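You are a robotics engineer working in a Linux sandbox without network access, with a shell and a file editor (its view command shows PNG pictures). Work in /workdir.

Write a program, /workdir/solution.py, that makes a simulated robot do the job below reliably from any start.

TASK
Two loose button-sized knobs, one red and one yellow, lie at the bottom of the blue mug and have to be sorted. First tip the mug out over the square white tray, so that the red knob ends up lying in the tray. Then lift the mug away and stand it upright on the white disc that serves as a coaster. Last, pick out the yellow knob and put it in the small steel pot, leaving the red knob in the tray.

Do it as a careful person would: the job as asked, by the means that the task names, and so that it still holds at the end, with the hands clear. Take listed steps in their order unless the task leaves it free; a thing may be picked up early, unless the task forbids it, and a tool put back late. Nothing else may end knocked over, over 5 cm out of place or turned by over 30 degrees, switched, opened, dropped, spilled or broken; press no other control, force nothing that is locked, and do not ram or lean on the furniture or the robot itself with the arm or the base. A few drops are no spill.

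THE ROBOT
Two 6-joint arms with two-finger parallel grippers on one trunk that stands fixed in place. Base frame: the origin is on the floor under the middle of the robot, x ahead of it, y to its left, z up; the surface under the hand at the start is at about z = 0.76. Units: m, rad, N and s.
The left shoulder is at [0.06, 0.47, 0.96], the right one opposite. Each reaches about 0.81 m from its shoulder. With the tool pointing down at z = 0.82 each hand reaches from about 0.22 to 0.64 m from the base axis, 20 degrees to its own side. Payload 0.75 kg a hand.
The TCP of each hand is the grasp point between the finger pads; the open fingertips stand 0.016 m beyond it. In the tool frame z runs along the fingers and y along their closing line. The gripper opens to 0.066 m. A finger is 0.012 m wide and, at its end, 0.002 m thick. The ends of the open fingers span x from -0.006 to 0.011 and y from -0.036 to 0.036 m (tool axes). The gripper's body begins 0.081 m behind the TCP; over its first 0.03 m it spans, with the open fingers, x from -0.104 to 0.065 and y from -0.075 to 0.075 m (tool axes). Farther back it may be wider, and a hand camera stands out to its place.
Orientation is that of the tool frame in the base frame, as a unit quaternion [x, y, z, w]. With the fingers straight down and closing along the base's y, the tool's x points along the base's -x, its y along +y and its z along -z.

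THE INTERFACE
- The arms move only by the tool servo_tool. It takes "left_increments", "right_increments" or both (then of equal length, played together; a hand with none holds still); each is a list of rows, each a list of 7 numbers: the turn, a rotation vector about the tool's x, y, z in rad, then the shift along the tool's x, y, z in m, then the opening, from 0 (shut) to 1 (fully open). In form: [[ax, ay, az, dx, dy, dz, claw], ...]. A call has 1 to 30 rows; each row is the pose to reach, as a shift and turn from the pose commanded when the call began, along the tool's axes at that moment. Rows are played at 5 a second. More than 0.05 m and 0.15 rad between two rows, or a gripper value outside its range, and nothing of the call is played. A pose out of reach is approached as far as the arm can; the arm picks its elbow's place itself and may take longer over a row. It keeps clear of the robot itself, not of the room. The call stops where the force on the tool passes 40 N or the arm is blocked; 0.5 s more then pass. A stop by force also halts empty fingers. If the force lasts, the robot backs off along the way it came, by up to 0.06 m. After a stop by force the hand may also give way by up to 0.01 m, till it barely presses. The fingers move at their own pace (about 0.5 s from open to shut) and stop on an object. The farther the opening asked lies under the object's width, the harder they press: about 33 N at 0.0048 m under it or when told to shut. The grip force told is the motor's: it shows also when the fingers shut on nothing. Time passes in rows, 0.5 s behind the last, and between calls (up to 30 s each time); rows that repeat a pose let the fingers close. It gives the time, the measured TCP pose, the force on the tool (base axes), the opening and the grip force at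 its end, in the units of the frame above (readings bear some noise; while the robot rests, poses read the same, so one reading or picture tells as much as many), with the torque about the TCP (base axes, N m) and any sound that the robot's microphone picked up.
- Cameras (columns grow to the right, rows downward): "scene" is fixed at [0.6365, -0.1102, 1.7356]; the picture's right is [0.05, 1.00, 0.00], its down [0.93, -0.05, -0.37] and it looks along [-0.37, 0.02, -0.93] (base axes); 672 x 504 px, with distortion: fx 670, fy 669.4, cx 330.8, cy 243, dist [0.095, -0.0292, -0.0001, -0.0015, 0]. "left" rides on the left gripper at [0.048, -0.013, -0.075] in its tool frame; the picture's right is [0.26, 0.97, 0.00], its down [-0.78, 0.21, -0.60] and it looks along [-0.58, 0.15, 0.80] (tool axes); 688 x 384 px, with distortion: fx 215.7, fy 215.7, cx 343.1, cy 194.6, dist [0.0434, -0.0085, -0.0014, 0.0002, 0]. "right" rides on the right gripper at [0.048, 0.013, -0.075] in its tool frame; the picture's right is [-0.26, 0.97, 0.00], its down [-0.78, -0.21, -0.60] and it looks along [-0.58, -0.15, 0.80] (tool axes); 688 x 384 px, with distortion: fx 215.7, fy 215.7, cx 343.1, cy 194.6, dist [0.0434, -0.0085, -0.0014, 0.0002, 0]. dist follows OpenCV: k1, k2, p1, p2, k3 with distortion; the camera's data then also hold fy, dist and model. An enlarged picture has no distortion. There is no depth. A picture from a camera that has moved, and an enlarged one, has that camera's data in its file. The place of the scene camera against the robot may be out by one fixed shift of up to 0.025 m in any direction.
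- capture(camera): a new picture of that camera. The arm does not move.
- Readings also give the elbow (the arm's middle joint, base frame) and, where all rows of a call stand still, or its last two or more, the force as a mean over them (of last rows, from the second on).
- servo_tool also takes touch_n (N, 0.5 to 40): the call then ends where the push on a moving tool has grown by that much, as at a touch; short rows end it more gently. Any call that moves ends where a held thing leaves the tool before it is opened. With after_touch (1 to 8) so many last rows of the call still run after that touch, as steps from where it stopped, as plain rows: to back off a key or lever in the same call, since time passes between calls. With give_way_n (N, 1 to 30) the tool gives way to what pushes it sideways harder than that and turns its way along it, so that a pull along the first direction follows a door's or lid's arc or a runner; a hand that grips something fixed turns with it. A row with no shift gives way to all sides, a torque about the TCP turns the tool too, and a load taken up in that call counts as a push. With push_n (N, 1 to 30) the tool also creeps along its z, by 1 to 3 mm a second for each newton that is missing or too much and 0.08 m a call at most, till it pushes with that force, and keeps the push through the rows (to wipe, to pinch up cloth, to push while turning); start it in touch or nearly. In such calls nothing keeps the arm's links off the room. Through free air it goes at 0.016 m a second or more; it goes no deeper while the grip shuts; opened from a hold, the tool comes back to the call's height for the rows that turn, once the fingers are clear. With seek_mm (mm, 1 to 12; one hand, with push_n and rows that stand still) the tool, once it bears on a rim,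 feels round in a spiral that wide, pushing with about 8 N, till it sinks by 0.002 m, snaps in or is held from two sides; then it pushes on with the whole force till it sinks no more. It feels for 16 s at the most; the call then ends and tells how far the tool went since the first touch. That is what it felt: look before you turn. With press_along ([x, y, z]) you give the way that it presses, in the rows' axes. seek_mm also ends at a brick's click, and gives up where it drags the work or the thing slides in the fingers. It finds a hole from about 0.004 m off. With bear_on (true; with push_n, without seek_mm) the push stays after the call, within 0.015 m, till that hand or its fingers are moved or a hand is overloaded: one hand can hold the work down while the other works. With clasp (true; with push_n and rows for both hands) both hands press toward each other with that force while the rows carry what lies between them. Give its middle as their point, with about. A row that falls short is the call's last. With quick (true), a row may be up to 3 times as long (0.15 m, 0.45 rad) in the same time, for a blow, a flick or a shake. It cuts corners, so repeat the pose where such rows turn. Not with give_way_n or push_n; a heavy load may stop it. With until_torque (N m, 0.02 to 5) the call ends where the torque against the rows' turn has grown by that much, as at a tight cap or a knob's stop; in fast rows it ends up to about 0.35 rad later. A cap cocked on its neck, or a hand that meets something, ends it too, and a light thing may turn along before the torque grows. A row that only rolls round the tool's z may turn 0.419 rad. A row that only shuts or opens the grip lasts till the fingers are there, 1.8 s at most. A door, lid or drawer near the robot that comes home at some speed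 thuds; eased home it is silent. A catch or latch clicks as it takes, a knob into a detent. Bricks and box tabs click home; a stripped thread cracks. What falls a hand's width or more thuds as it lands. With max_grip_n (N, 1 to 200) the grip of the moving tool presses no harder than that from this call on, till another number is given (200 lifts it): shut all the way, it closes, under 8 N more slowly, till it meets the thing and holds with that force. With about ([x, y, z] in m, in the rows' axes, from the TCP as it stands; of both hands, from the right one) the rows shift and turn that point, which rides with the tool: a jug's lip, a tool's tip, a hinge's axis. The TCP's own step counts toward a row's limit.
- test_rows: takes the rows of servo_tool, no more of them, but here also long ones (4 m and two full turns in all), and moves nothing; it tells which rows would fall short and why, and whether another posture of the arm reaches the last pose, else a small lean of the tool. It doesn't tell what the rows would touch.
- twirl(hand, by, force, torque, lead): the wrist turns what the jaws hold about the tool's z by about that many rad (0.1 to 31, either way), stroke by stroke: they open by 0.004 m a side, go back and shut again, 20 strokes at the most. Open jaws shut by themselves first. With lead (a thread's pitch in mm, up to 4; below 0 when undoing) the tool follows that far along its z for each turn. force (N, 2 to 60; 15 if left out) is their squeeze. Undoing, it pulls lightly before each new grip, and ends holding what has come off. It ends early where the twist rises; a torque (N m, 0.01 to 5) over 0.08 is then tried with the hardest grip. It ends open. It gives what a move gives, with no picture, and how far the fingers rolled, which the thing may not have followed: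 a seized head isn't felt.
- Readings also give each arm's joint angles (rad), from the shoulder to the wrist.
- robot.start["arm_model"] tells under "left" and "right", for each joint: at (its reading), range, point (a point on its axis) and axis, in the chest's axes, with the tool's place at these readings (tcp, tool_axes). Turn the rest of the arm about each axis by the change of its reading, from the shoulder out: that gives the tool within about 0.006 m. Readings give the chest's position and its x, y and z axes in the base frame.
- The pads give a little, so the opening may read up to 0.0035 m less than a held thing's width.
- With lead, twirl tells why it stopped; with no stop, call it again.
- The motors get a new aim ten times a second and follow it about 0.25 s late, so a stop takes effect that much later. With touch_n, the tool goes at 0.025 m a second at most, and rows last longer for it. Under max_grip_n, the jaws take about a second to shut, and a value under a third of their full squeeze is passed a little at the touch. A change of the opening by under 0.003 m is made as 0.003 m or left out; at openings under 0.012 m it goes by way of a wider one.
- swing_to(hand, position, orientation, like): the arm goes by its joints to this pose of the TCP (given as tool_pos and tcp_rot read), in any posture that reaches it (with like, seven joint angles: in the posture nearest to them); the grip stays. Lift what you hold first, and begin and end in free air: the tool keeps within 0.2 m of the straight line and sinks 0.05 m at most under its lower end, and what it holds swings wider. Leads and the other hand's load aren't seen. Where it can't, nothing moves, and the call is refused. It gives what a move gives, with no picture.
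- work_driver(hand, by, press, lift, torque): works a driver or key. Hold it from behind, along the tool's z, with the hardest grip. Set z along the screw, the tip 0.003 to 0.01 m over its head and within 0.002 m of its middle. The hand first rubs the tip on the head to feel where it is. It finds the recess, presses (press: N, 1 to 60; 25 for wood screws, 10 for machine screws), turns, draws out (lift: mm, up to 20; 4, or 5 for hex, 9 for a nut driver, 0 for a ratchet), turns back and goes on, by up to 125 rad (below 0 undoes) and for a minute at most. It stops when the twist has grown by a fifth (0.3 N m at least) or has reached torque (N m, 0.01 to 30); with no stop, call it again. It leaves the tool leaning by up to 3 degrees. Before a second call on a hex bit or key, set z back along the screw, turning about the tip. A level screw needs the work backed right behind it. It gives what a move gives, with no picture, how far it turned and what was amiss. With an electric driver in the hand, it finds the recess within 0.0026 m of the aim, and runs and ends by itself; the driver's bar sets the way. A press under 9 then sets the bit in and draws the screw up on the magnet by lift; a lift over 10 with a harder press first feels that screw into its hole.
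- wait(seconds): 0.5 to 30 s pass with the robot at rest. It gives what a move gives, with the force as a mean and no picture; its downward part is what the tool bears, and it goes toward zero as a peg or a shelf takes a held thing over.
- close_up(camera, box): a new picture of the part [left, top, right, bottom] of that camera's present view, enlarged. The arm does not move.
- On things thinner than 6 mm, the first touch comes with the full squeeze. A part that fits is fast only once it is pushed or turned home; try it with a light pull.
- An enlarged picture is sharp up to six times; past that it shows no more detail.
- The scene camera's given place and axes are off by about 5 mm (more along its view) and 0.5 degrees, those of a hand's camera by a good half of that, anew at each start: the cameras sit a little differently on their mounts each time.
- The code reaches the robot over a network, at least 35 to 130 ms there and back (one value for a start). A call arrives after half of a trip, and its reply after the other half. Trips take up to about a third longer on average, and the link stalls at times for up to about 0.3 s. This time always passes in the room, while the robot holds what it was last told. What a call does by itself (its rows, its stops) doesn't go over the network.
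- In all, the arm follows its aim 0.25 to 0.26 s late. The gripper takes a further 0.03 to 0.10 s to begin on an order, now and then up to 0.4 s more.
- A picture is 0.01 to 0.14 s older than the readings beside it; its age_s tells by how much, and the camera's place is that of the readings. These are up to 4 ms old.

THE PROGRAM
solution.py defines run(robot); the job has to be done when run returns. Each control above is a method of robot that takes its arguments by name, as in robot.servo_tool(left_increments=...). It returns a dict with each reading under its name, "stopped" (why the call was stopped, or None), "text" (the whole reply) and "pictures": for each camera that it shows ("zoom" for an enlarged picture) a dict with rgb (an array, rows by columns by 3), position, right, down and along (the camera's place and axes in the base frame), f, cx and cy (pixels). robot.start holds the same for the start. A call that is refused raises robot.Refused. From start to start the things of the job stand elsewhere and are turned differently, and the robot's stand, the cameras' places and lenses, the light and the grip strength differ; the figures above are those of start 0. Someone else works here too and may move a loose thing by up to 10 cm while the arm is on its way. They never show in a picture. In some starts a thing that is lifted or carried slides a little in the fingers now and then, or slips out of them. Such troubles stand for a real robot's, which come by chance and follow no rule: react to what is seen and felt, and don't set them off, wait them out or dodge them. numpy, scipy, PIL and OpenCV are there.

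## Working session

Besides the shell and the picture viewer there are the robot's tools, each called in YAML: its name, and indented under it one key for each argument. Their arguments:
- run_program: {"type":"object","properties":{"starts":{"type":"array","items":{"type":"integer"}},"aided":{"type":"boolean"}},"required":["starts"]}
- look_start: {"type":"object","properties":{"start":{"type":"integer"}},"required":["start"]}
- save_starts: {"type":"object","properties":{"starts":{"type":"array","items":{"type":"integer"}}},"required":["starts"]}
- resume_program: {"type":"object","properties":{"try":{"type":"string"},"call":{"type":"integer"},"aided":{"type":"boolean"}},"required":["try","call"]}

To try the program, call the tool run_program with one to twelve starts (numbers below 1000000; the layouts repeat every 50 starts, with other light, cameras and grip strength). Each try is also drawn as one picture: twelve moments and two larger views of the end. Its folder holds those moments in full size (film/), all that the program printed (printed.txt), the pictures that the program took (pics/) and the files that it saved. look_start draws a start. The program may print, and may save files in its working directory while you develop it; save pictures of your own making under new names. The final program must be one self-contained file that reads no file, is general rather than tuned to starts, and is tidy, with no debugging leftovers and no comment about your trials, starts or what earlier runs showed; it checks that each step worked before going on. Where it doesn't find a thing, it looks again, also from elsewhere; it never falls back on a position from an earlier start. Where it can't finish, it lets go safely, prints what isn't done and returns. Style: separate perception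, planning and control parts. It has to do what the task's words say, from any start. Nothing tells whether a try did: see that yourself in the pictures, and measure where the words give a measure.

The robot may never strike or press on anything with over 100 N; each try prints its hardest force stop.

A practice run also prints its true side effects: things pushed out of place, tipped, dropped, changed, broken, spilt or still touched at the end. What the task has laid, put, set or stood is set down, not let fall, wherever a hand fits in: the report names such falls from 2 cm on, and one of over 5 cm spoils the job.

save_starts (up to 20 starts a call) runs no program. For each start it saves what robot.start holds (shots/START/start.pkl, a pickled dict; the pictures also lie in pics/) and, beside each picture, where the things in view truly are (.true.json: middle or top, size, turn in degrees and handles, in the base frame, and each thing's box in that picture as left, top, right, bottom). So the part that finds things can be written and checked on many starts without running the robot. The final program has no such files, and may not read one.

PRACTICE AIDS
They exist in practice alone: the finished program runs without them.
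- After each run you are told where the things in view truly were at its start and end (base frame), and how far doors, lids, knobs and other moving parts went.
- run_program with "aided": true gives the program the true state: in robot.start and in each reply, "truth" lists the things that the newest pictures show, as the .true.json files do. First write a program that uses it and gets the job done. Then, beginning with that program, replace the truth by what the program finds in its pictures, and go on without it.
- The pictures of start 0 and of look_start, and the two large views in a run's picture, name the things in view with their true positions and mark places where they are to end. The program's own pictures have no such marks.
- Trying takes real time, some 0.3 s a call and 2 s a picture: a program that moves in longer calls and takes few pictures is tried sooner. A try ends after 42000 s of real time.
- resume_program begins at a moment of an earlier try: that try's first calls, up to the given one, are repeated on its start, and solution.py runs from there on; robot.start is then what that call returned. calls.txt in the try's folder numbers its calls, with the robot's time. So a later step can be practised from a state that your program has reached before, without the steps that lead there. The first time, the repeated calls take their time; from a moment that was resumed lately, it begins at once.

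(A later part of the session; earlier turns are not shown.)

```bash
cd /workdir; cat > dev/lib.py <<'E'
import numpy as np
from scipy.spatial.transform import Rotation as Rot, Slerp
np.set_printoptions(precision=4,suppress=True,linewidth=200)
UP=np.array([0,0,1.])
def rv(v): return Rot.from_rotvec(v).as_matrix()
def lg(R): return Rot.from_matrix(R).as_rotvec()
def hd(a): return np.array([np.cos(a),np.sin(a),0])
def handle_R(a,phi):
    h=hd(a); w=np.cos(phi)*UP+np.sin(phi)*h; x=-(np.sin(phi)*UP-np.cos(phi)*h); z=-w
    return np.c_[x,np.cross(z,x),z]
class Arm:
    def __init__(s,robot,side):
        s.r=robot;s.side=side;s.upd(robot.start);s.CR,s.Cp=s.R.copy(),s.p.copy();s.g=1.
    def upd(s,r):
        s.last=r;s.p=np.array(r[s.side+'_tool_pos']);s.R=Rot.from_quat(r[s.side+'_tcp_rot']).as_matrix();s.q=np.array(r[s.side+'_joint angles'])
        s.w=r[s.side+'_width'];s.f=np.array(r[s.side+'_force'])
    def play(s,poses,g=None,**kw):
        if g is not None: s.g=g
        for i in range(0,len(poses),30):
            ch=poses[i:i+30]
            rows=[[*map(float,lg(s.CR.T@R)),*map(float,s.CR.T@(p-s.Cp)),s.g] for R,p in ch]
            r=s.r.servo_tool(**{s.side+'_increments':rows},**kw);s.upd(r);s.CR,s.Cp=ch[-1]
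            extra=[l for l in r['text'].split('\n') if not l.startswith(('left_','right_','chest','time','right joints allow','left joints allow'))]
            if extra: print('   !',extra)
            if r['stopped']: print('STOP',r['stopped']);s.CR,s.Cp=s.R.copy(),s.p.copy();break
        return r
    def move(s,R,p,g=None,step=0.03,ang=0.12,hold=1,**kw):
        p=np.array(p,float);d=lg(s.CR.T@R);n=int(max(1,np.ceil(np.linalg.norm(p-s.Cp)/step),np.ceil(np.linalg.norm(d)/ang)))
        ps=[(s.CR@rv(d*k/n),s.Cp+(p-s.Cp)*k/n) for k in range(1,n+1)]
        return s.play(ps+[ps[-1]]*hold,g,**kw)
    def settle(s,R,p,n=2):
        for i in range(n):
            s.move(R@s.R.T@s.CR,s.Cp+p-s.p)
    def grip(s,g,**kw): return s.play([(s.CR,s.Cp)]*4,g,**kw)
    def rep(s,tag=''):
        print(tag,'t',s.last['time'],'p',s.p,'lag mm',((s.p-s.Cp)*1e3).round(1),'deg',np.degrees(lg(s.R@s.CR.T)).round(1),'q',s.q.round(2),'w',s.w,'gf',s.last[s.side+'_grasp_force'],'F',s.f)
def tr(r,name): return [t for t in r['truth'] if t['name']==name and 'centre' in t]
def show(robot,cam='scene',box=None):
    r=robot.capture(camera=cam) if box is None else robot.close_up(camera=cam,box=box)
    for n in('mug','spare knob'):
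        for t in tr(r,n): print('      ',n,t['centre'],'yaw',t['yaw'],'tilt',t['tilt'],t['foot_top_z'],t.get('handles',''))
    return r
E
cat > solution.py <<'E'
import sys; sys.path.insert(0,'/workdir/dev')
from lib import *
def run(robot):
    s=robot.start
    m=tr(s,'mug')[0];a=np.radians(m['yaw']);c=np.array(m['centre'])-0.019*hd(a);c[2]=0.76
    tray=np.array(tr(s,'badge tub')[0]['centre'])
    A=Arm(robot,'right');L=Arm(robot,'left')
    L.move(L.CR,[0.3,0.4,1.05]);L.rep()
    phi=np.radians(60);R=handle_R(a,phi)
    p=c+0.065*hd(a)+0.062*UP
    A.move(R,p-R[:,2]*0.06+0.06*UP);A.rep('pre')
    A.move(R,p-R[:,2]*0.05);A.rep('pre');show(robot,'right')
    A.move(R,p,step=0.01);A.rep('at');A.settle(R,p);A.rep('at');show(robot,'right')
    A.grip(0);A.rep('grip');show(robot,'right')
    A.move(A.CR,A.Cp+0.05*UP,step=0.01);A.rep('lift');show(robot,'right')
    A.upd(robot.wait(seconds=10));A.rep('wait');show(robot,'right')
    A.move(A.CR,A.Cp+0.04*UP,step=0.01)
    a2=np.radians(-125);R=handle_R(a2,phi);p=tray+0.02*hd(a2);p[2]=0.91
    A.move(R,p,step=0.02);A.rep('over');show(robot,'right')
    for k in (45,90,120,145,170):
        A.move(R@rv([0,0,np.radians(k)]),p,hold=5);A.rep(f'roll {k}');show(robot,'right')
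    show(robot)
    A.move(R@rv([0,0,np.radians(90)]),p);A.move(R,p);A.rep('back');show(robot,'right');show(robot)
E
```

```text
(no output)
```

run_program:
  starts: [8]
  aided: true

```text
start 8: the program ran to its end; ended at 52 s after 32 calls; force stops 2, the hardest at 49 N; side effects: none; picture: runs/003_start8/film.png
truly, at the start (base frame, m): mug middle [0.448, -0.278, 0.807], turned -148.0 degrees; badge tub middle [0.348, -0.047, 0.775], turned -71.0 degrees; spare knob middle [0.472, -0.262, 0.775], turned -148.0 degrees; badge tub top [0.348, -0.047, 0.763], turned -71.0 degrees; blank disc middle [0.43, 0.22, 0.761], turned -90.0 degrees; spare knob middle [0.454, -0.274, 0.775], turned -148.0 degrees; cleaning pot middle [0.293, 0.218, 0.803], turned -98.0 degrees; mixer sixth channel fader middle [0.554, -0.235, 0.829], slid to 0.0 (shut 0.0, open 0.066); mixer fifth channel fader middle [0.554, -0.181, 0.829], slid to 0.0 (shut 0.0, open 0.066); mixer fourth channel fader middle [0.554, -0.127, 0.829], slid to 0.0 (shut 0.0, open 0.066); mixer third channel fader middle [0.554, -0.073, 0.829], slid to 0.0 (shut 0.0, open 0.066); mixer second channel fader middle [0.554, -0.019, 0.829], slid to 0.0 (shut 0.0, open 0.066); mixer main fader middle [0.62, -0.318, 0.829], slid to 0.066 (shut 0.0, open 0.066); cassette recorder stop key middle [0.53, 0.143, 0.819], slid to -0.0 (shut 0.0, open 0.003); mixer sixth channel mute switch middle [0.657, -0.235, 0.827], turned to -7.0 degrees (shut -7.0, open 7.0); drum machine first step key middle [0.529, -0.446, 0.808], slid to -0.0 (shut 0.0, open 0.003)
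truly, at the end (base frame, m): mug middle [0.463, -0.266, 0.807], turned -141.0 degrees; badge tub middle [0.348, -0.047, 0.775], turned -71.0 degrees; spare knob middle [0.486, -0.248, 0.775], turned -141.0 degrees; badge tub top [0.348, -0.047, 0.763], turned -71.0 degrees; blank disc middle [0.43, 0.22, 0.761], turned -90.0 degrees; spare knob middle [0.468, -0.262, 0.775], turned -141.0 degrees; cleaning pot middle [0.293, 0.218, 0.803], turned -98.0 degrees; mixer third channel fader middle [0.554, -0.073, 0.829], slid to 0.0 (shut 0.0, open 0.066); mixer second channel fader middle [0.554, -0.019, 0.829], slid to 0.0 (shut 0.0, open 0.066); mixer fourth channel fader middle [0.554, -0.127, 0.829], slid to 0.0 (shut 0.0, open 0.066); mixer fifth channel fader middle [0.554, -0.181, 0.829], slid to 0.0 (shut 0.0, open 0.066); mixer first channel fader middle [0.587, 0.035, 0.829], slid to 0.033 (shut 0.0, open 0.066); cassette recorder stop key middle [0.53, 0.143, 0.819], slid to -0.0 (shut 0.0, open 0.003); mixer sixth channel fader middle [0.554, -0.235, 0.829], slid to 0.0 (shut 0.0, open 0.066); cassette recorder forward key middle [0.53, 0.174, 0.819], slid to -0.0 (shut 0.0, open 0.003); cell tester lid middle [0.553, 0.39, 0.82], turned to -0.0 degrees (shut 0.0, open 100.0)
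truly, parts that move: mixer sixth channel fader slides from 0 (shut) to 66 (open) mm: 0 at the start, 0 to 0 on the way, 0 at the end; mixer fifth channel fader slides from 0 (shut) to 66 (open) mm: 0 at the start, 0 to 0 on the way, 0 at the end; mixer fourth channel fader slides from 0 (shut) to 66 (open) mm: 0 at the start, 0 to 0 on the way, 0 at the end; mixer third channel fader slides from 0 (shut) to 66 (open) mm: 0 at the start, 0 to 0 on the way, 0 at the end; mixer second channel fader slides from 0 (shut) to 66 (open) mm: 0 at the start, 0 to 0 on the way, 0 at the end; mixer main fader slides from 0 (shut) to 66 (open) mm: 66 at the start, 66 to 66 on the way, 66 at the end; cassette recorder stop key slides from 0 (shut) to 3 (open) mm: -0 at the start, -0 to -0 on the way, -0 at the end; mixer sixth channel mute switch turns from -7 (shut) to 7 (open) degrees: -7 at the start, -7 to -7 on the way, -7 at the end
21, -0.3, 0.815]]
       spare knob [0.486, -0.248, 0.775] yaw -141.0 tilt 0 [0.767, 0.783] 
       spare knob [0.468, -0.262, 0.775] yaw -141.0 tilt 0 [0.767, 0.783] 
   ! ['stops so far: 2, the hardest at 49 N']
roll 120 t 39.7 p [ 0.3382 -0.065   0.9099] lag mm [ 1.7 -1.6 -0.1] deg [-0.7 -0.1  0.1] q [ 0.98  0.22  0.    2.21  0.05 -0.34  2.05] w 0.0 gf 16.4 F [-4.2 -6.3  0.8]
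       mug [0.463, -0.266, 0.807] yaw -141.0 tilt 0 [0.76, 0.855] [[0.421, -0.3, 0.815]]
       spare knob [0.486, -0.248, 0.775] yaw -141.0 tilt 0 [0.767, 0.783] 
       spare knob [0.468, -0.262, 0.775] yaw -141.0 tilt 0 [0.767, 0.783] 
   ! ['stops so far: 2, the hardest at 49 N']
roll 145 t 42.2 p [ 0.3379 -0.0641  0.9105] lag mm [ 1.4 -0.7  0.5] deg [-0.4 -0.1  0.1] q [ 0.98  0.22  0.    2.21  0.04 -0.34  2.5 ] w 0.0 gf 16.5 F [-4.7 -3.3  2.2]
       mug [0.463, -0.266, 0.807] yaw -141.0 tilt 0 [0.76, 0.855] [[0.421, -0.3, 0.815]]
       spare knob [0.486, -0.248, 0.775] yaw -141.0 tilt 0 [0.767, 0.783] 
       spare knob [0.468, -0.262, 0.775] yaw -141.0 tilt 0 [0.767, 0.783] 
   ! ['stops so far: 2, the hardest at 49 N']
roll 170 t 44.6 p [ 0.3388 -0.0651  0.9104] lag mm [ 2.3 -1.7  0.4] deg [-0.4 -0.3 -0.1] q [ 0.98  0.22  0.    2.21  0.06 -0.34  2.91] w 0.0 gf 16.2 F [ 1.7 -1.2  4.6]
       mug [0.463, -0.266, 0.807] yaw -141.0 tilt 0 [0.76, 0.855] [[0.421, -0.3, 0.815]]
       spare knob [0.486, -0.248, 0.775] yaw -141.0 tilt 0 [0.767, 0.783] 
       spare knob [0.468, -0.262, 0.775] yaw -141.0 tilt 0 [0.767, 0.783] 
       mug [0.463, -0.266, 0.807] yaw -141.0 tilt 0 [0.76, 0.855] [[0.421, -0.3, 0.815]]
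       spare knob [0.486, -0.248, 0.775] yaw -141.0 tilt 0 [0.767, 0.783] 
       spare knob [0.468, -0.262, 0.775] yaw -141.0 tilt 0 [0.767, 0.783] 
   ! ['stops so far: 2, the hardest at 49 N']
   ! ['stops so far: 2, the hardest at 49 N']
back t 51.5 p [ 0.3385 -0.0643  0.9101] lag mm [ 2.  -0.9  0.1] deg [-0.2  0.2 -0.4] q [ 0.98  0.22  0.    2.21  0.05 -0.34 -0.04] w 0.0 gf 15.3 F [-1.2 -2.8  2.8]
       mug [0.463, -0.266, 0.807] yaw -141.0 tilt 0 [0.76, 0.855] [[0.421, -0.3, 0.815]]
       spare knob [0.486, -0.248, 0.775] yaw -141.0 tilt 0 [0.767, 0.783] 
       spare knob [0.468, -0.262, 0.775] yaw -141.0 tilt 0 [0.767, 0.783] 
       mug [0.463, -0.266, 0.807] yaw -141.0 tilt 0 [0.76, 0.855] [[0.421, -0.3, 0.815]]
       spare knob [0.486, -0.248, 0.775] yaw -141.0 tilt 0 [0.767, 0.783] 
       spare knob [0.468, -0.262, 0.775] yaw -141.0 tilt 0 [0.767, 0.783]
```

```bash
cd /workdir; grep -v "spare knob" runs/003_start8/printed.txt | head -24 | cut -c1-330; ls runs/003_start8/pics/*.png | tr '\n' ' '
cat > dev/mont.py <<'E'
import sys
from PIL import Image
out=sys.argv[1];cols=int(sys.argv[2]);sc=float(sys.argv[3]);fs=sys.argv[4:]
ims=[Image.open(f).convert('RGB') for f in fs];ims=[i.resize((int(i.width*sc),int(i.height*sc)),Image.LANCZOS) for i in ims]
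w=max(i.width for i in ims);h=max(i.height for i in ims)
m=Image.new('RGB',(w*cols,h*((len(ims)+cols-1)//cols)))
for k,i in enumerate(ims): m.paste(i,(w*(k%cols),h*(k//cols)))
m.save(out)
E
python3 dev/mont.py /tmp/a.png 2 0.8 $(ls runs/003_start8/pics/*right.png | sed -n 2,5p)
```

```text
 t 3.2 p [0.3006 0.4005 1.048 ] lag mm [ 0.6  0.5 -2. ] deg [-0.6  0.8  0.1] q [ 0.28 -0.35  0.    1.96  0.    1.54  0.28] w 0.0659 gf 0.2 F [13.3 -5.1  6.2]
   ! ["right hand out of reach, approached as far as the arm can: row 9 (row 9: the arm can't take that pose from this posture; short by 0.017 m and 0.105 rad)"]
pre t 5.6 p [ 0.3632 -0.3063  0.9388] lag mm [-1.7 23.6 26.8] deg [-3.3 11.7 -5.9] q [ 0.5  -0.31  0.    2.58 -0.07  0.04  0.13] w 0.0659 gf 0.0 F [12.   6.3  0.5]
pre t 7.3 p [ 0.3606 -0.306   0.8814] lag mm [-11.7  19.3  34.4] deg [-2.4 10.7 -5.7] q [ 0.5  -0.1   0.    2.67 -0.02 -0.29  0.09] w 0.0659 gf 0.0 F [ 3.3  0.2 10.4]
       mug [0.448, -0.278, 0.807] yaw -148.0 tilt 0 [0.76, 0.855] [[0.402, -0.306, 0.815]]
at t 9.1 p [ 0.3899 -0.2895  0.8472] lag mm [-19.1  12.9  25.2] deg [-2.9 11.  -5.5] q [ 0.5   0.13  0.    2.57 -0.   -0.42  0.07] w 0.0659 gf 0.1 F [-11.8  -7.1  13.6]
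   ! ['stops so far: 1, the hardest at 49 N', 'stopped in row 3 (right hand): the force on the tool passed its limit at 49 N (the readings are from after the stop); the commanded pose is now the measured one']
STOP stopped in row 3 (right hand): the force on the tool passed its limit at 49 N (the readings are from after the stop); the commanded pose is now the measured one
   ! ['stops so far: 2, the hardest at 49 N', 'stopped in row 2 (right hand): the force on the tool passed its limit at 46 N (the readings are from after the stop); the commanded pose is now the measured one']
STOP stopped in row 2 (right hand): the force on the tool passed its limit at 46 N (the readings are from after the stop); the commanded pose is now the measured one
at t 11.2 p [ 0.4031 -0.2962  0.8417] lag mm [0. 0. 0.] deg [0. 0. 0.] q [ 0.41  0.27  0.    2.62 -0.17 -0.79  0.04] w 0.0653 gf 0.1 F [-10.4  -5.4   1.6]
       mug [0.463, -0.267, 0.808] yaw -140.0 tilt 1 [0.76, 0.856] [[0.422, -0.302, 0.815]]
   ! ['stops so far: 2, the hardest at 49 N']
grip t 13.1 p [ 0.4028 -0.2966  0.8411] lag mm [-0.3 -0.4 -0.6] deg [-0.   0.6 -0.2] q [ 0.41  0.27  0.    2.62 -0.17 -0.78  0.04] w 0.0 gf 16.2 F [-2.5 -0.5 -2.4]
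       mug [0.463, -0.266, 0.807] yaw -141.0 tilt 0 [0.76, 0.855] [[0.421, -0.3, 0.815]]
   ! ['stops so far: 2, the hardest at 49 N']
lift t 15.1 p [ 0.3999 -0.2974  0.8824] lag mm [-3.2 -1.2 -9.3] deg [-0.5  1.6  0.1] q [ 0.4   0.06  0.    2.62 -0.24 -0.56  0.12] w 0.0 gf 16.2 F [ -2.4   0.  -14. ]
       mug [0.463, -0.266, 0.807] yaw -141.0 tilt 0 [0.76, 0.855] [[0.421, -0.3, 0.815]]
wait t 25.8 p [ 0.4021 -0.2969  0.8856] lag mm [-1.  -0.7 -6.1] deg [-0.4  1.2 -0.2] q [ 0.4   0.06  0.    2.61 -0.24 -0.56  0.12] w 0.0 gf 16.4 F [ 2.4  1.7 -7.5]
       mug [0.463, -0.266, 0.807] yaw -141.0 tilt 0 [0.76, 0.855] [[0.421, -0.3, 0.815]]
   ! ['stops so far: 2, the hardest at 49 N']
   ! ['stops so far: 2, the hardest at 49 N']
over t 31.0 p [ 0.3376 -0.067   0.9093] lag mm [ 1.1 -3.6 -0.7] deg [-0.4  0.3 -0.3] q [ 0.97  0.22  0.    2.22  0.04 -0.33 -0.03] w 0.0 gf 16.4 F [-7.1 -8.5  5.4]
       mug [0.463, -0.266, 0.807] yaw -141.0 tilt 0 [0.76, 0.855] [[0.421, -0.3, 0.815]]
runs/003_start8/pics/000_left.png runs/003_start8/pics/000_right.png runs/003_start8/pics/000_scene.png runs/003_start8/pics/005_right.png runs/003_start8/pics/010_right.png runs/003_start8/pics/012_right.png runs/003_start8/pics/014_right.png runs/003_start8/pics/017_right.png runs/003_start8/pics/021_right.png runs/003_start8/pics/023_right.png runs/003_start8/pics/026_right.png runs/003_start8/pics/028_right.png runs/003_start8/pics/031_right.png runs/003_start8/pics/033_right.png runs/003_start8/pics/034_scene.png runs/003_start8/pics/038_right.png runs/003_start8/pics/039_scene.png 
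```

View /tmp/a.png

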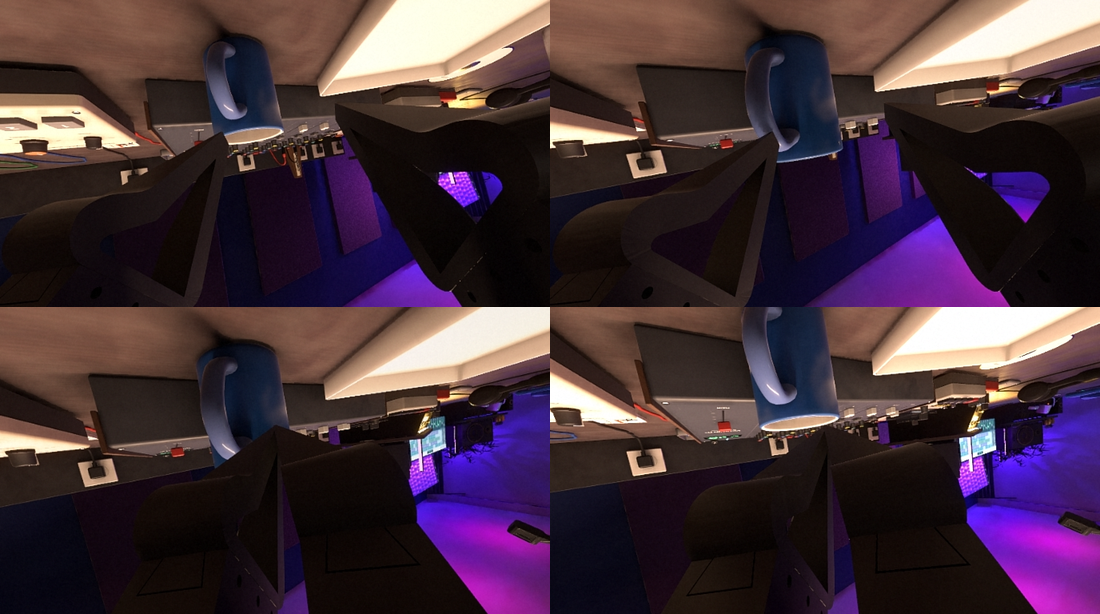

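```bash
cd /workdir; cat >> dev/lib.py <<'E'

def Rx(a): return rv([a,0,0])
def Ry(a): return rv([0,a,0])
def Rz(a): return rv([0,0,a])
R0=np.array([[0,0,1],[0,1,0],[-1,0,0.]])
L1=np.hypot(0.3,0.06);OFF=np.arctan2(0.06,0.3)
def fk(side,q):
    m=1 if side=='right' else -1
    sh=np.array([0.06,-0.47*m,0.96]);A=Rz(m*q[0])
    el=sh+A@Ry(q[1]+OFF)@UP*L1
    F=A@Ry(q[1]+q[3]-np.pi/2);wr=el+F[:,0]*0.3
    R=F@Rx(m*q[4])@Ry(q[5])@Rx(m*q[6])@R0
    return R,wr+R[:,2]*0.2,el,wr
def ik(side,R,p,branch=1):
    m=1 if side=='right' else -1
    d=p-0.2*R[:,2]-np.array([0.06,-0.47*m,0.96]);r=np.hypot(d[0],d[1]);D=np.hypot(r,d[2])
    c=(D*D-L1*L1-0.09)/(2*L1*0.3)
    if abs(c)>1: return None
    b=np.arccos(c);q1=np.arctan2(d[1],d[0]);up=np.arctan2(r,d[2])-np.arctan2(0.3*np.sin(b),L1+0.3*np.cos(b))
    q2=up-OFF;q3=b+OFF
    F=Rz(q1)@Ry(q2+q3-np.pi/2);W=F.T@R@R0.T
    q5=branch*np.arccos(np.clip(W[0,0],-1,1))
    q4=np.arctan2(branch*W[1,0],-branch*W[2,0]);q6=np.arctan2(branch*W[0,1],branch*W[0,2])
    return np.array([m*q1,q2,0,q3,m*q4,q5,m*q6])
def swing(A,R,p,branch=1):
    q=ik(A.side,R,np.array(p),branch)
    r=A.r.swing_to(hand=A.side,position=list(map(float,p)),orientation=list(map(float,Rot.from_matrix(R).as_quat())),like=list(map(float,q)))
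    A.upd(r);A.CR,A.Cp=R,np.array(p,float);print('swing',q.round(2),[l for l in r['text'].split('\n') if not l.startswith(('left_','right_','chest','time'))])
E
python3 - <<'E'
import sys;sys.path.insert(0,'/workdir/dev')
from lib import *
import pickle
for s in range(4):
    st=pickle.load(open(f'/workdir/shots/{s}/start.pkl','rb'))
    for c in('left','right'):
        q=st[c+'_joint angles'];R,p,el,wr=fk(c,q);Rm=Rot.from_quat(st[c+'_tcp_rot']).as_matrix()
        print(c,(p-st[c+'_tool_pos'])*1e3,np.degrees(lg(R@Rm.T)),(el-st[c+'_elbow'])*1e3,ik(c,R,p)-q)
print(fk('right',[ 0.41,0.27,0.,2.62,-0.17,-0.79,0.04])[1], ik('right',*fk('right',[ 0.41,0.27,0.,2.62,-0.17,-0.79,0.04])[:2],-1))
E
sed -i "s/if extra: print('   !',extra)/extra=[e for e in extra if not e.startswith('stops so far')]\n            if extra: print('   !',extra)\n            if 'out of reach' in r['text']: s.CR,s.Cp=s.R.copy(),s.p.copy();break/" dev/lib.py
cat > solution.py <<'E'
import sys; sys.path.insert(0,'/workdir/dev')
from lib import *
def run(robot):
    s=robot.start
    m=tr(s,'mug')[0];a=np.radians(m['yaw']);c=np.array(m['centre'])-0.019*hd(a);c[2]=0.76
    tray=np.array(tr(s,'badge tub')[0]['centre'])
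    A=Arm(robot,'right');L=Arm(robot,'left')
    L.move(L.CR,[0.3,0.4,1.05]);L.rep()
    phi=np.radians(55);R=handle_R(a,phi)
    p=c+0.066*hd(a)+0.066*UP
    swing(A,R,p-R[:,2]*0.03+0.06*UP,-1);A.rep('pre')
    A.move(R,p-R[:,2]*0.03);A.rep('pre');show(robot,'right')
    A.move(R,p,step=0.01);A.rep('at');show(robot,'right')
    A.grip(0);A.rep('grip');show(robot,'right')
    A.move(A.CR,A.Cp+0.05*UP,step=0.01);A.rep('lift');show(robot,'right')
    A.upd(robot.wait(seconds=10));A.rep('wait');show(robot,'right')
    A.move(A.CR,A.Cp+0.04*UP,step=0.01)
    a2=np.radians(-125);R=handle_R(a2,phi);p=tray+0.02*hd(a2);p[2]=0.91
    A.move(R,p,step=0.02);A.rep('over');show(robot,'right')
    for k in (45,90,120,145,170):
        A.move(R@rv([0,0,np.radians(k)]),p,hold=5);A.rep(f'roll {k}');show(robot,'right')
    show(robot)
    A.move(R@rv([0,0,np.radians(90)]),p);A.move(R,p);A.rep('back');show(robot,'right');show(robot)
E
```

```text
left [-0.2033 -0.709  -0.0316] [-0.1145 -0.0232 -0.03  ] [-0.1348  0.1495  0.2078] [ 0.  0.  0. -0. -0.  0.  0.]
right [ 0.2981  0.5643 -0.4075] [-0.014   0.0924  0.0136] [1.3199 0.519  0.3647] [ 0. -0.  0.  0. -0.  0.  0.]
left [-0.1621 -0.1078 -0.3174] [ 0.1135 -0.0001 -0.0577] [-0.2613 -0.545  -0.4103] [-0.  0.  0. -0. -0.  0. -0.]
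right [ 0.6468  0.4165 -0.0568] [ 0.0198 -0.0097  0.1198] [0.543  0.048  0.4005] [ 0.  0.  0.  0. -0.  0.  0.]
left [ 1.0614 -0.0504 -0.387 ] [ 0.009  -0.1159  0.0845] [ 0.4205 -0.0964 -0.2568] [ 0.  0.  0.  0.  0. -0.  0.]
right [ 0.2906 -0.004  -0.1663] [-0.0415  0.1119  0.    ] [0.8729 0.5956 0.4619] [-0. -0.  0.  0. -0.  0.  0.]
left [-0.0133 -0.0704 -0.9309] [0.1482 0.0867 0.0001] [ 0.3009 -0.725  -0.0183] [ 0. -0.  0.  0.  0. -0.  0.]
right [ 0.1837  0.6883 -0.2013] [0.0087 0.048  0.1144] [ 0.1758  0.4025 -0.2844] [ 0.  0.  0. -0. -0.  0. -0.]
[ 0.4018 -0.2952  0.8411] [ 0.41  0.27  0.    2.62 -0.17 -0.79  0.04]
```

run_program:
  starts: [8]
  aided: true

```text
start 8: the program ran to its end; ended at 50 s after 30 calls; force stops 0; side effects: tea mug is still touched; picture: runs/004_start8/film.png
truly, at the start (base frame, m): mug middle [0.448, -0.278, 0.807], turned -148.0 degrees; badge tub middle [0.348, -0.047, 0.775], turned -71.0 degrees; spare knob middle [0.472, -0.262, 0.775], turned -148.0 degrees; badge tub top [0.348, -0.047, 0.763], turned -71.0 degrees; blank disc middle [0.43, 0.22, 0.761], turned -90.0 degrees; spare knob middle [0.454, -0.274, 0.775], turned -148.0 degrees; cleaning pot middle [0.293, 0.218, 0.803], turned -98.0 degrees; mixer sixth channel fader middle [0.554, -0.235, 0.829], slid to 0.0 (shut 0.0, open 0.066); mixer fifth channel fader middle [0.554, -0.181, 0.829], slid to 0.0 (shut 0.0, open 0.066); mixer fourth channel fader middle [0.554, -0.127, 0.829], slid to 0.0 (shut 0.0, open 0.066); mixer third channel fader middle [0.554, -0.073, 0.829], slid to 0.0 (shut 0.0, open 0.066); mixer second channel fader middle [0.554, -0.019, 0.829], slid to 0.0 (shut 0.0, open 0.066); mixer main fader middle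 [0.62, -0.318, 0.829], slid to 0.066 (shut 0.0, open 0.066); cassette recorder stop key middle [0.53, 0.143, 0.819], slid to -0.0 (shut 0.0, open 0.003); mixer sixth channel mute switch middle [0.657, -0.235, 0.827], turned to -7.0 degrees (shut -7.0, open 7.0); drum machine first step key middle [0.529, -0.446, 0.808], slid to -0.0 (shut 0.0, open 0.003)
truly, at the end (base frame, m): mug middle [0.37, -0.052, 0.879], turned -169.0 degrees; badge tub middle [0.348, -0.047, 0.775], turned -71.0 degrees; badge tub top [0.348, -0.047, 0.763], turned -71.0 degrees; blank disc middle [0.43, 0.22, 0.761], turned -90.0 degrees; cleaning pot middle [0.293, 0.218, 0.803], turned -98.0 degrees; mixer third channel fader middle [0.554, -0.073, 0.829], slid to 0.0 (shut 0.0, open 0.066); mixer second channel fader middle [0.554, -0.019, 0.829], slid to 0.0 (shut 0.0, open 0.066); mixer fourth channel fader middle [0.554, -0.127, 0.829], slid to 0.0 (shut 0.0, open 0.066); mixer fifth channel fader middle [0.554, -0.181, 0.829], slid to 0.0 (shut 0.0, open 0.066); mixer first channel fader middle [0.587, 0.035, 0.829], slid to 0.033 (shut 0.0, open 0.066); cassette recorder stop key middle [0.53, 0.143, 0.819], slid to -0.0 (shut 0.0, open 0.003); mixer sixth channel fader middle [0.554, -0.235, 0.829], slid to 0.0 (shut 0.0, open 0.066); cassette recorder forward key middle [0.53, 0.174, 0.819], slid to -0.0 (shut 0.0, open 0.003); cassette recorder level knob middle [0.583, 0.149, 0.825], turned to 135.0 degrees (shut 0.0, open 270.0); cell tester lid middle [0.553, 0.39, 0.82], turned to -0.0 degrees (shut 0.0, open 100.0); cassette recorder rewind key middle [0.53, 0.205, 0.819], slid to -0.0 (shut 0.0, open 0.003)
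truly, parts that move: mixer sixth channel fader slides from 0 (shut) to 66 (open) mm: 0 at the start, 0 to 0 on the way, 0 at the end; mixer fifth channel fader slides from 0 (shut) to 66 (open) mm: 0 at the start, 0 to 0 on the way, 0 at the end; mixer fourth channel fader slides from 0 (shut) to 66 (open) mm: 0 at the start, 0 to 0 on the way, 0 at the end; mixer third channel fader slides from 0 (shut) to 66 (open) mm: 0 at the start, 0 to 0 on the way, 0 at the end; mixer second channel fader slides from 0 (shut) to 66 (open) mm: 0 at the start, 0 to 0 on the way, 0 at the end; mixer main fader slides from 0 (shut) to 66 (open) mm: 66 at the start, 66 to 66 on the way, 66 at the end; cassette recorder stop key slides from 0 (shut) to 3 (open) mm: -0 at the start, -0 to -0 on the way, -0 at the end; mixer sixth channel mute switch turns from -7 (shut) to 7 (open) degrees: -7 at the start, -7 to -7 on the way, -7 at the end
1] q [ 0.98  0.22  0.    2.18  0.1  -0.19  0.7 ] w 0.0122 gf 22.2 F [-8.  -9.5  0.4]
       mug [0.339, -0.039, 0.852] yaw -149.0 tilt 50 [0.771, 0.934] [[0.314, -0.057, 0.897]]
       spare knob [0.34, -0.045, 0.802] yaw -74.0 tilt 52 [0.788, 0.817] 
       spare knob [0.339, -0.025, 0.801] yaw 141.0 tilt 59 [0.785, 0.817] 
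roll 90 t 34.9 p [ 0.3342 -0.0682  0.8998] lag mm [ -2.3  -4.8 -10.2] deg [-1.5  0.7  0.1] q [ 0.98  0.22  0.    2.18  0.09 -0.19  1.48] w 0.012 gf 21.7 F [-5.4 -8.4 -1.4]
       mug [0.325, -0.03, 0.853] yaw -136.0 tilt 80 [0.777, 0.93] [[0.314, -0.051, 0.902]]
       spare knob [0.303, -0.021, 0.81] yaw -115.0 tilt 89 [0.796, 0.824] 
       spare knob [0.312, -0.003, 0.81] yaw 88.0 tilt 89 [0.799, 0.82] 
roll 120 t 37.5 p [ 0.3341 -0.0675  0.9   ] lag mm [ -2.4  -4.1 -10. ] deg [-1.4  0.8  0.1] q [ 0.98  0.22  0.    2.18  0.08 -0.19  2.02] w 0.0107 gf 21.9 F [-3.2 -7.1 -2.5]
       mug [0.309, -0.034, 0.853] yaw -79.0 tilt 97 [0.787, 0.919] [[0.316, -0.048, 0.905]]
       spare knob [0.31, -0.03, 0.81] yaw -141.0 tilt 106 [0.797, 0.822] 
       spare knob [0.293, -0.009, 0.814] yaw 23.0 tilt 106 [0.798, 0.83] 
roll 145 t 40.0 p [ 0.3334 -0.0671  0.8999] lag mm [ -3.1  -3.7 -10.1] deg [-1.6  0.7  0.4] q [ 0.98  0.22  0.    2.18  0.09 -0.19  2.45] w 0.0107 gf 21.7 F [-5.7 -8.6 -1.5]
       mug [0.302, -0.021, 0.863] yaw -55.0 tilt 115 [0.787, 0.939] [[0.318, -0.047, 0.908]]
       spare knob [0.351, -0.154, 0.772] yaw -159.0 tilt 180 [0.764, 0.78] 
       spare knob [0.303, -0.067, 0.773] yaw -118.0 tilt 97 [0.76, 0.786] 
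roll 170 t 42.4 p [ 0.3336 -0.0663  0.9001] lag mm [-2.9 -2.9 -9.9] deg [-1.6  0.4  0.6] q [ 0.98  0.22  0.    2.18  0.06 -0.19  2.9 ] w 0.0107 gf 21.9 F [-3.2 -3.4 -0.6]
       mug [0.302, -0.01, 0.876] yaw -58.0 tilt 129 [0.793, 0.96] [[0.321, -0.048, 0.91]]
       spare knob [0.351, -0.154, 0.772] yaw -159.0 tilt 180 [0.764, 0.78] 
       spare knob [0.303, -0.067, 0.773] yaw -118.0 tilt 97 [0.76, 0.786] 
       mug [0.302, -0.01, 0.876] yaw -58.0 tilt 129 [0.793, 0.96] [[0.321, -0.048, 0.91]]
       spare knob [0.303, -0.067, 0.773] yaw -118.0 tilt 97 [0.76, 0.786] 
back t 49.4 p [ 0.3339 -0.0668  0.8993] lag mm [ -2.6  -3.4 -10.7] deg [-1.2  1.4 -0.3] q [ 0.98  0.22  0.    2.17  0.09 -0.18 -0.07] w 0.0107 gf 22.0 F [-2.8 -4.1  0.8]
       mug [0.37, -0.052, 0.879] yaw -169.0 tilt 28 [0.811, 0.947] [[0.319, -0.059, 0.894]]
       mug [0.37, -0.052, 0.879] yaw -169.0 tilt 28 [0.811, 0.947] [[0.319, -0.059, 0.894]]
```

```bash
cd /workdir; grep -v "spare knob" runs/004_start8/printed.txt | head -18 | cut -c1-250; python3 dev/mont.py /tmp/a.png 3 0.7 $(ls runs/004_start8/pics/*right.png | sed -n 2,13p)
```

```text
 t 3.2 p [0.3006 0.4005 1.048 ] lag mm [ 0.6  0.5 -2. ] deg [-0.6  0.8  0.1] q [ 0.28 -0.35  0.    1.96  0.    1.54  0.28] w 0.0659 gf 0.2 F [13.3 -5.1  6.2]
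swing [ 0.34 -0.1   0.    2.64 -0.49 -0.38  0.33] []
pre t 6.2 p [ 0.3857 -0.3152  0.8936] lag mm [-1.6  0.7 -9.6] deg [-0.6  1.8  0.1] q [ 0.35 -0.07  0.    2.63 -0.5  -0.37  0.34] w 0.0659 gf 0.0 F [13.8  5.6 -5.2]
pre t 7.5 p [ 0.3877 -0.3154  0.844 ] lag mm [0.4 0.5 0.8] deg [0.1 0.2 0.2] q [ 0.34  0.17  0.    2.66 -0.3  -0.66  0.11] w 0.0659 gf 0.0 F [4.4 2.6 9.7]
       mug [0.448, -0.278, 0.807] yaw -148.0 tilt 0 [0.76, 0.855] [[0.402, -0.306, 0.815]]
at t 9.0 p [ 0.4033 -0.3064  0.8224] lag mm [-4.8 -3.5 -3.6] deg [-0.4  1.2 -0.1] q [ 0.36  0.29  0.    2.59 -0.26 -0.68  0.09] w 0.0659 gf 0.2 F [-7.9 -4.8  9.2]
       mug [0.448, -0.278, 0.807] yaw -148.0 tilt 0 [0.76, 0.855] [[0.402, -0.306, 0.815]]
grip t 10.8 p [ 0.404  -0.3058  0.8223] lag mm [-4.1 -2.9 -3.7] deg [-0.1  1.  -0.1] q [ 0.36  0.3   0.    2.59 -0.26 -0.69  0.09] w 0.0137 gf 22.1 F [-10.2  -4.5   5.5]
       mug [0.442, -0.27, 0.808] yaw -160.0 tilt 2 [0.759, 0.858] [[0.392, -0.288, 0.816]]
lift t 12.9 p [ 0.4003 -0.3068  0.8576] lag mm [ -7.8  -3.9 -18.4] deg [-1.3  2.8 -0.2] q [ 0.37  0.11  0.    2.58 -0.34 -0.47  0.19] w 0.0124 gf 22.3 F [ -1.7  -0.9 -17.7]
       mug [0.432, -0.28, 0.824] yaw -162.0 tilt 27 [0.75, 0.897] [[0.388, -0.292, 0.851]]
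wait t 23.5 p [ 0.4021 -0.3059  0.8605] lag mm [ -6.   -3.  -15.5] deg [-1.2  2.5 -0.2] q [ 0.37  0.1   0.    2.58 -0.34 -0.47  0.19] w 0.0124 gf 22.0 F [  3.7  -0.3 -12.2]
       mug [0.433, -0.28, 0.825] yaw -163.0 tilt 29 [0.749, 0.9] [[0.389, -0.292, 0.854]]
over t 28.8 p [ 0.3338 -0.0696  0.8988] lag mm [ -2.7  -6.2 -11.2] deg [-1.4  1.1 -0.1] q [ 0.98  0.22  0.    2.18  0.08 -0.19 -0.06] w 0.0124 gf 21.7 F [-10.4 -12.2  -0.8]
       mug [0.356, -0.035, 0.864] yaw -142.0 tilt 31 [0.788, 0.94] [[0.319, -0.061, 0.894]]
roll 45 t 31.8 p [ 0.3342 -0.0688  0.8993] lag mm [ -2.3  -5.4 -10.7] deg [-1.4  0.8 -0.1] q [ 0.98  0.22  0.    2.18  0.1  -0.19  0.7 ] w 0.0122 gf 22.2 F [-8.  -9.5  0.4]
       mug [0.339, -0.039, 0.852] yaw -149.0 tilt 50 [0.771, 0.934] [[0.314, -0.057, 0.897]]
roll 90 t 34.9 p [ 0.3342 -0.0682  0.8998] lag mm [ -2.3  -4.8 -10.2] deg [-1.5  0.7  0.1] q [ 0.98  0.22  0.    2.18  0.09 -0.19  1.48] w 0.012 gf 21.7 F [-5.4 -8.4 -1.4]
```

View /tmp/a.png

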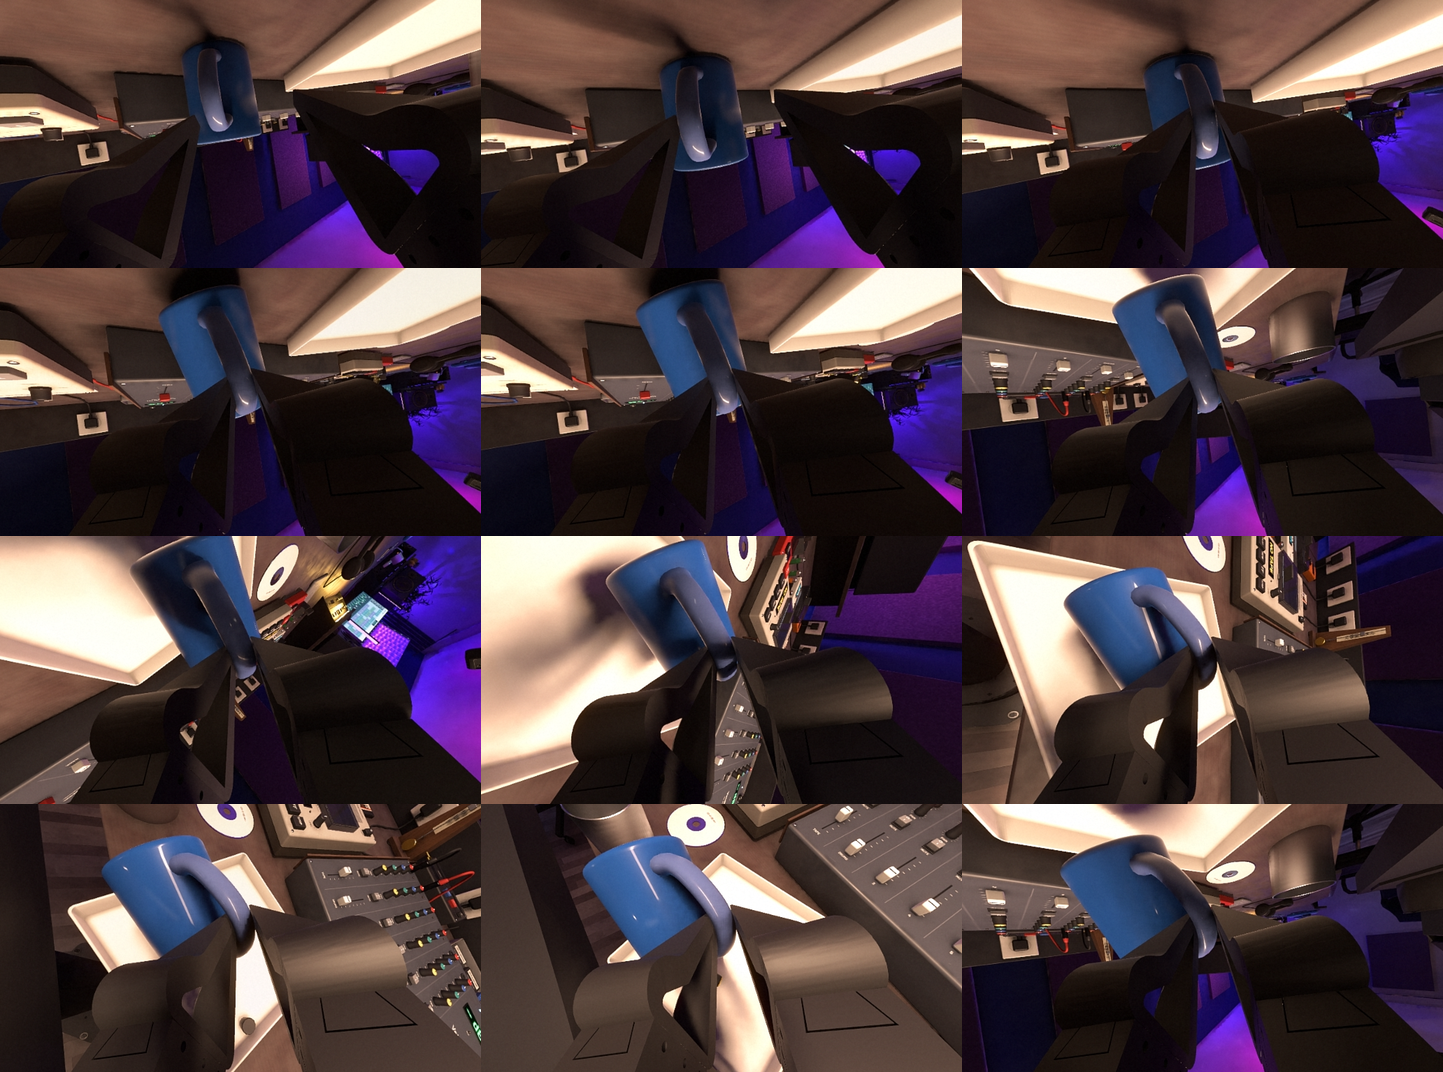

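```bash
cd /workdir
cat > solution.py <<'E'
import sys,pickle; sys.path.insert(0,'/workdir/dev')
from lib import *
def run(robot):
    s=robot.start
    tray=np.array(tr(s,'badge tub')[0]['centre'])
    A=Arm(robot,'right');L=Arm(robot,'left')
    log=[];rng=np.random.default_rng(1)
    L.move(L.CR,[0.25,0.5,1.1]);A.move(A.CR,[0.25,-0.5,1.1])
    log.append(('scene',None,robot.capture(camera='scene')))
    for arm in (A,L):
        m=1 if arm is A else -1
        n=0
        while n<16:
            az=rng.uniform(-100,100)+m*50;phi=rng.uniform(-15,50)
            R=handle_R(np.radians(az+180),np.radians(phi))@Rz(rng.normal()*0.25)
            d=R@np.array([-0.25,0,0.97]);z=rng.uniform(0.93,1.1)
            p=tray+[rng.normal()*0.03,-m*rng.uniform(-0.02,0.1),0]-d*(z+0.05-0.775)/-d[2];p-=R@[0.048,0,-0.075];p[2]=max(p[2],0.94)
            if not 0.24<p[0]<0.6: continue
            qs=[ik(arm.side,R,p,b) for b in(1,-1)]
            if qs[0] is None: continue
            b=0 if abs(qs[0][4])<abs(qs[1][4]) else 1;q=qs[b]
            if not(0.6<q[3]<2.7 and abs(q[6])<2.8 and 0.2<abs(q[5])<1.8+0.3*(q[5]>0)) or q[1]<-0.9: continue
            try: swing(arm,R,p,1-2*b)
            except robot.Refused as e: print('ref',e);continue
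            w=robot.wait(seconds=1);r=robot.capture(camera=arm.side);log.append((arm.side,w,r));n+=1
        swing(arm,handle_R(np.pi,0),[0.25,-0.5*m,1.1])
    pickle.dump(log,open('log.pkl','wb'))
    print('.\n'*1500)
E
```

```text
(no output)
```

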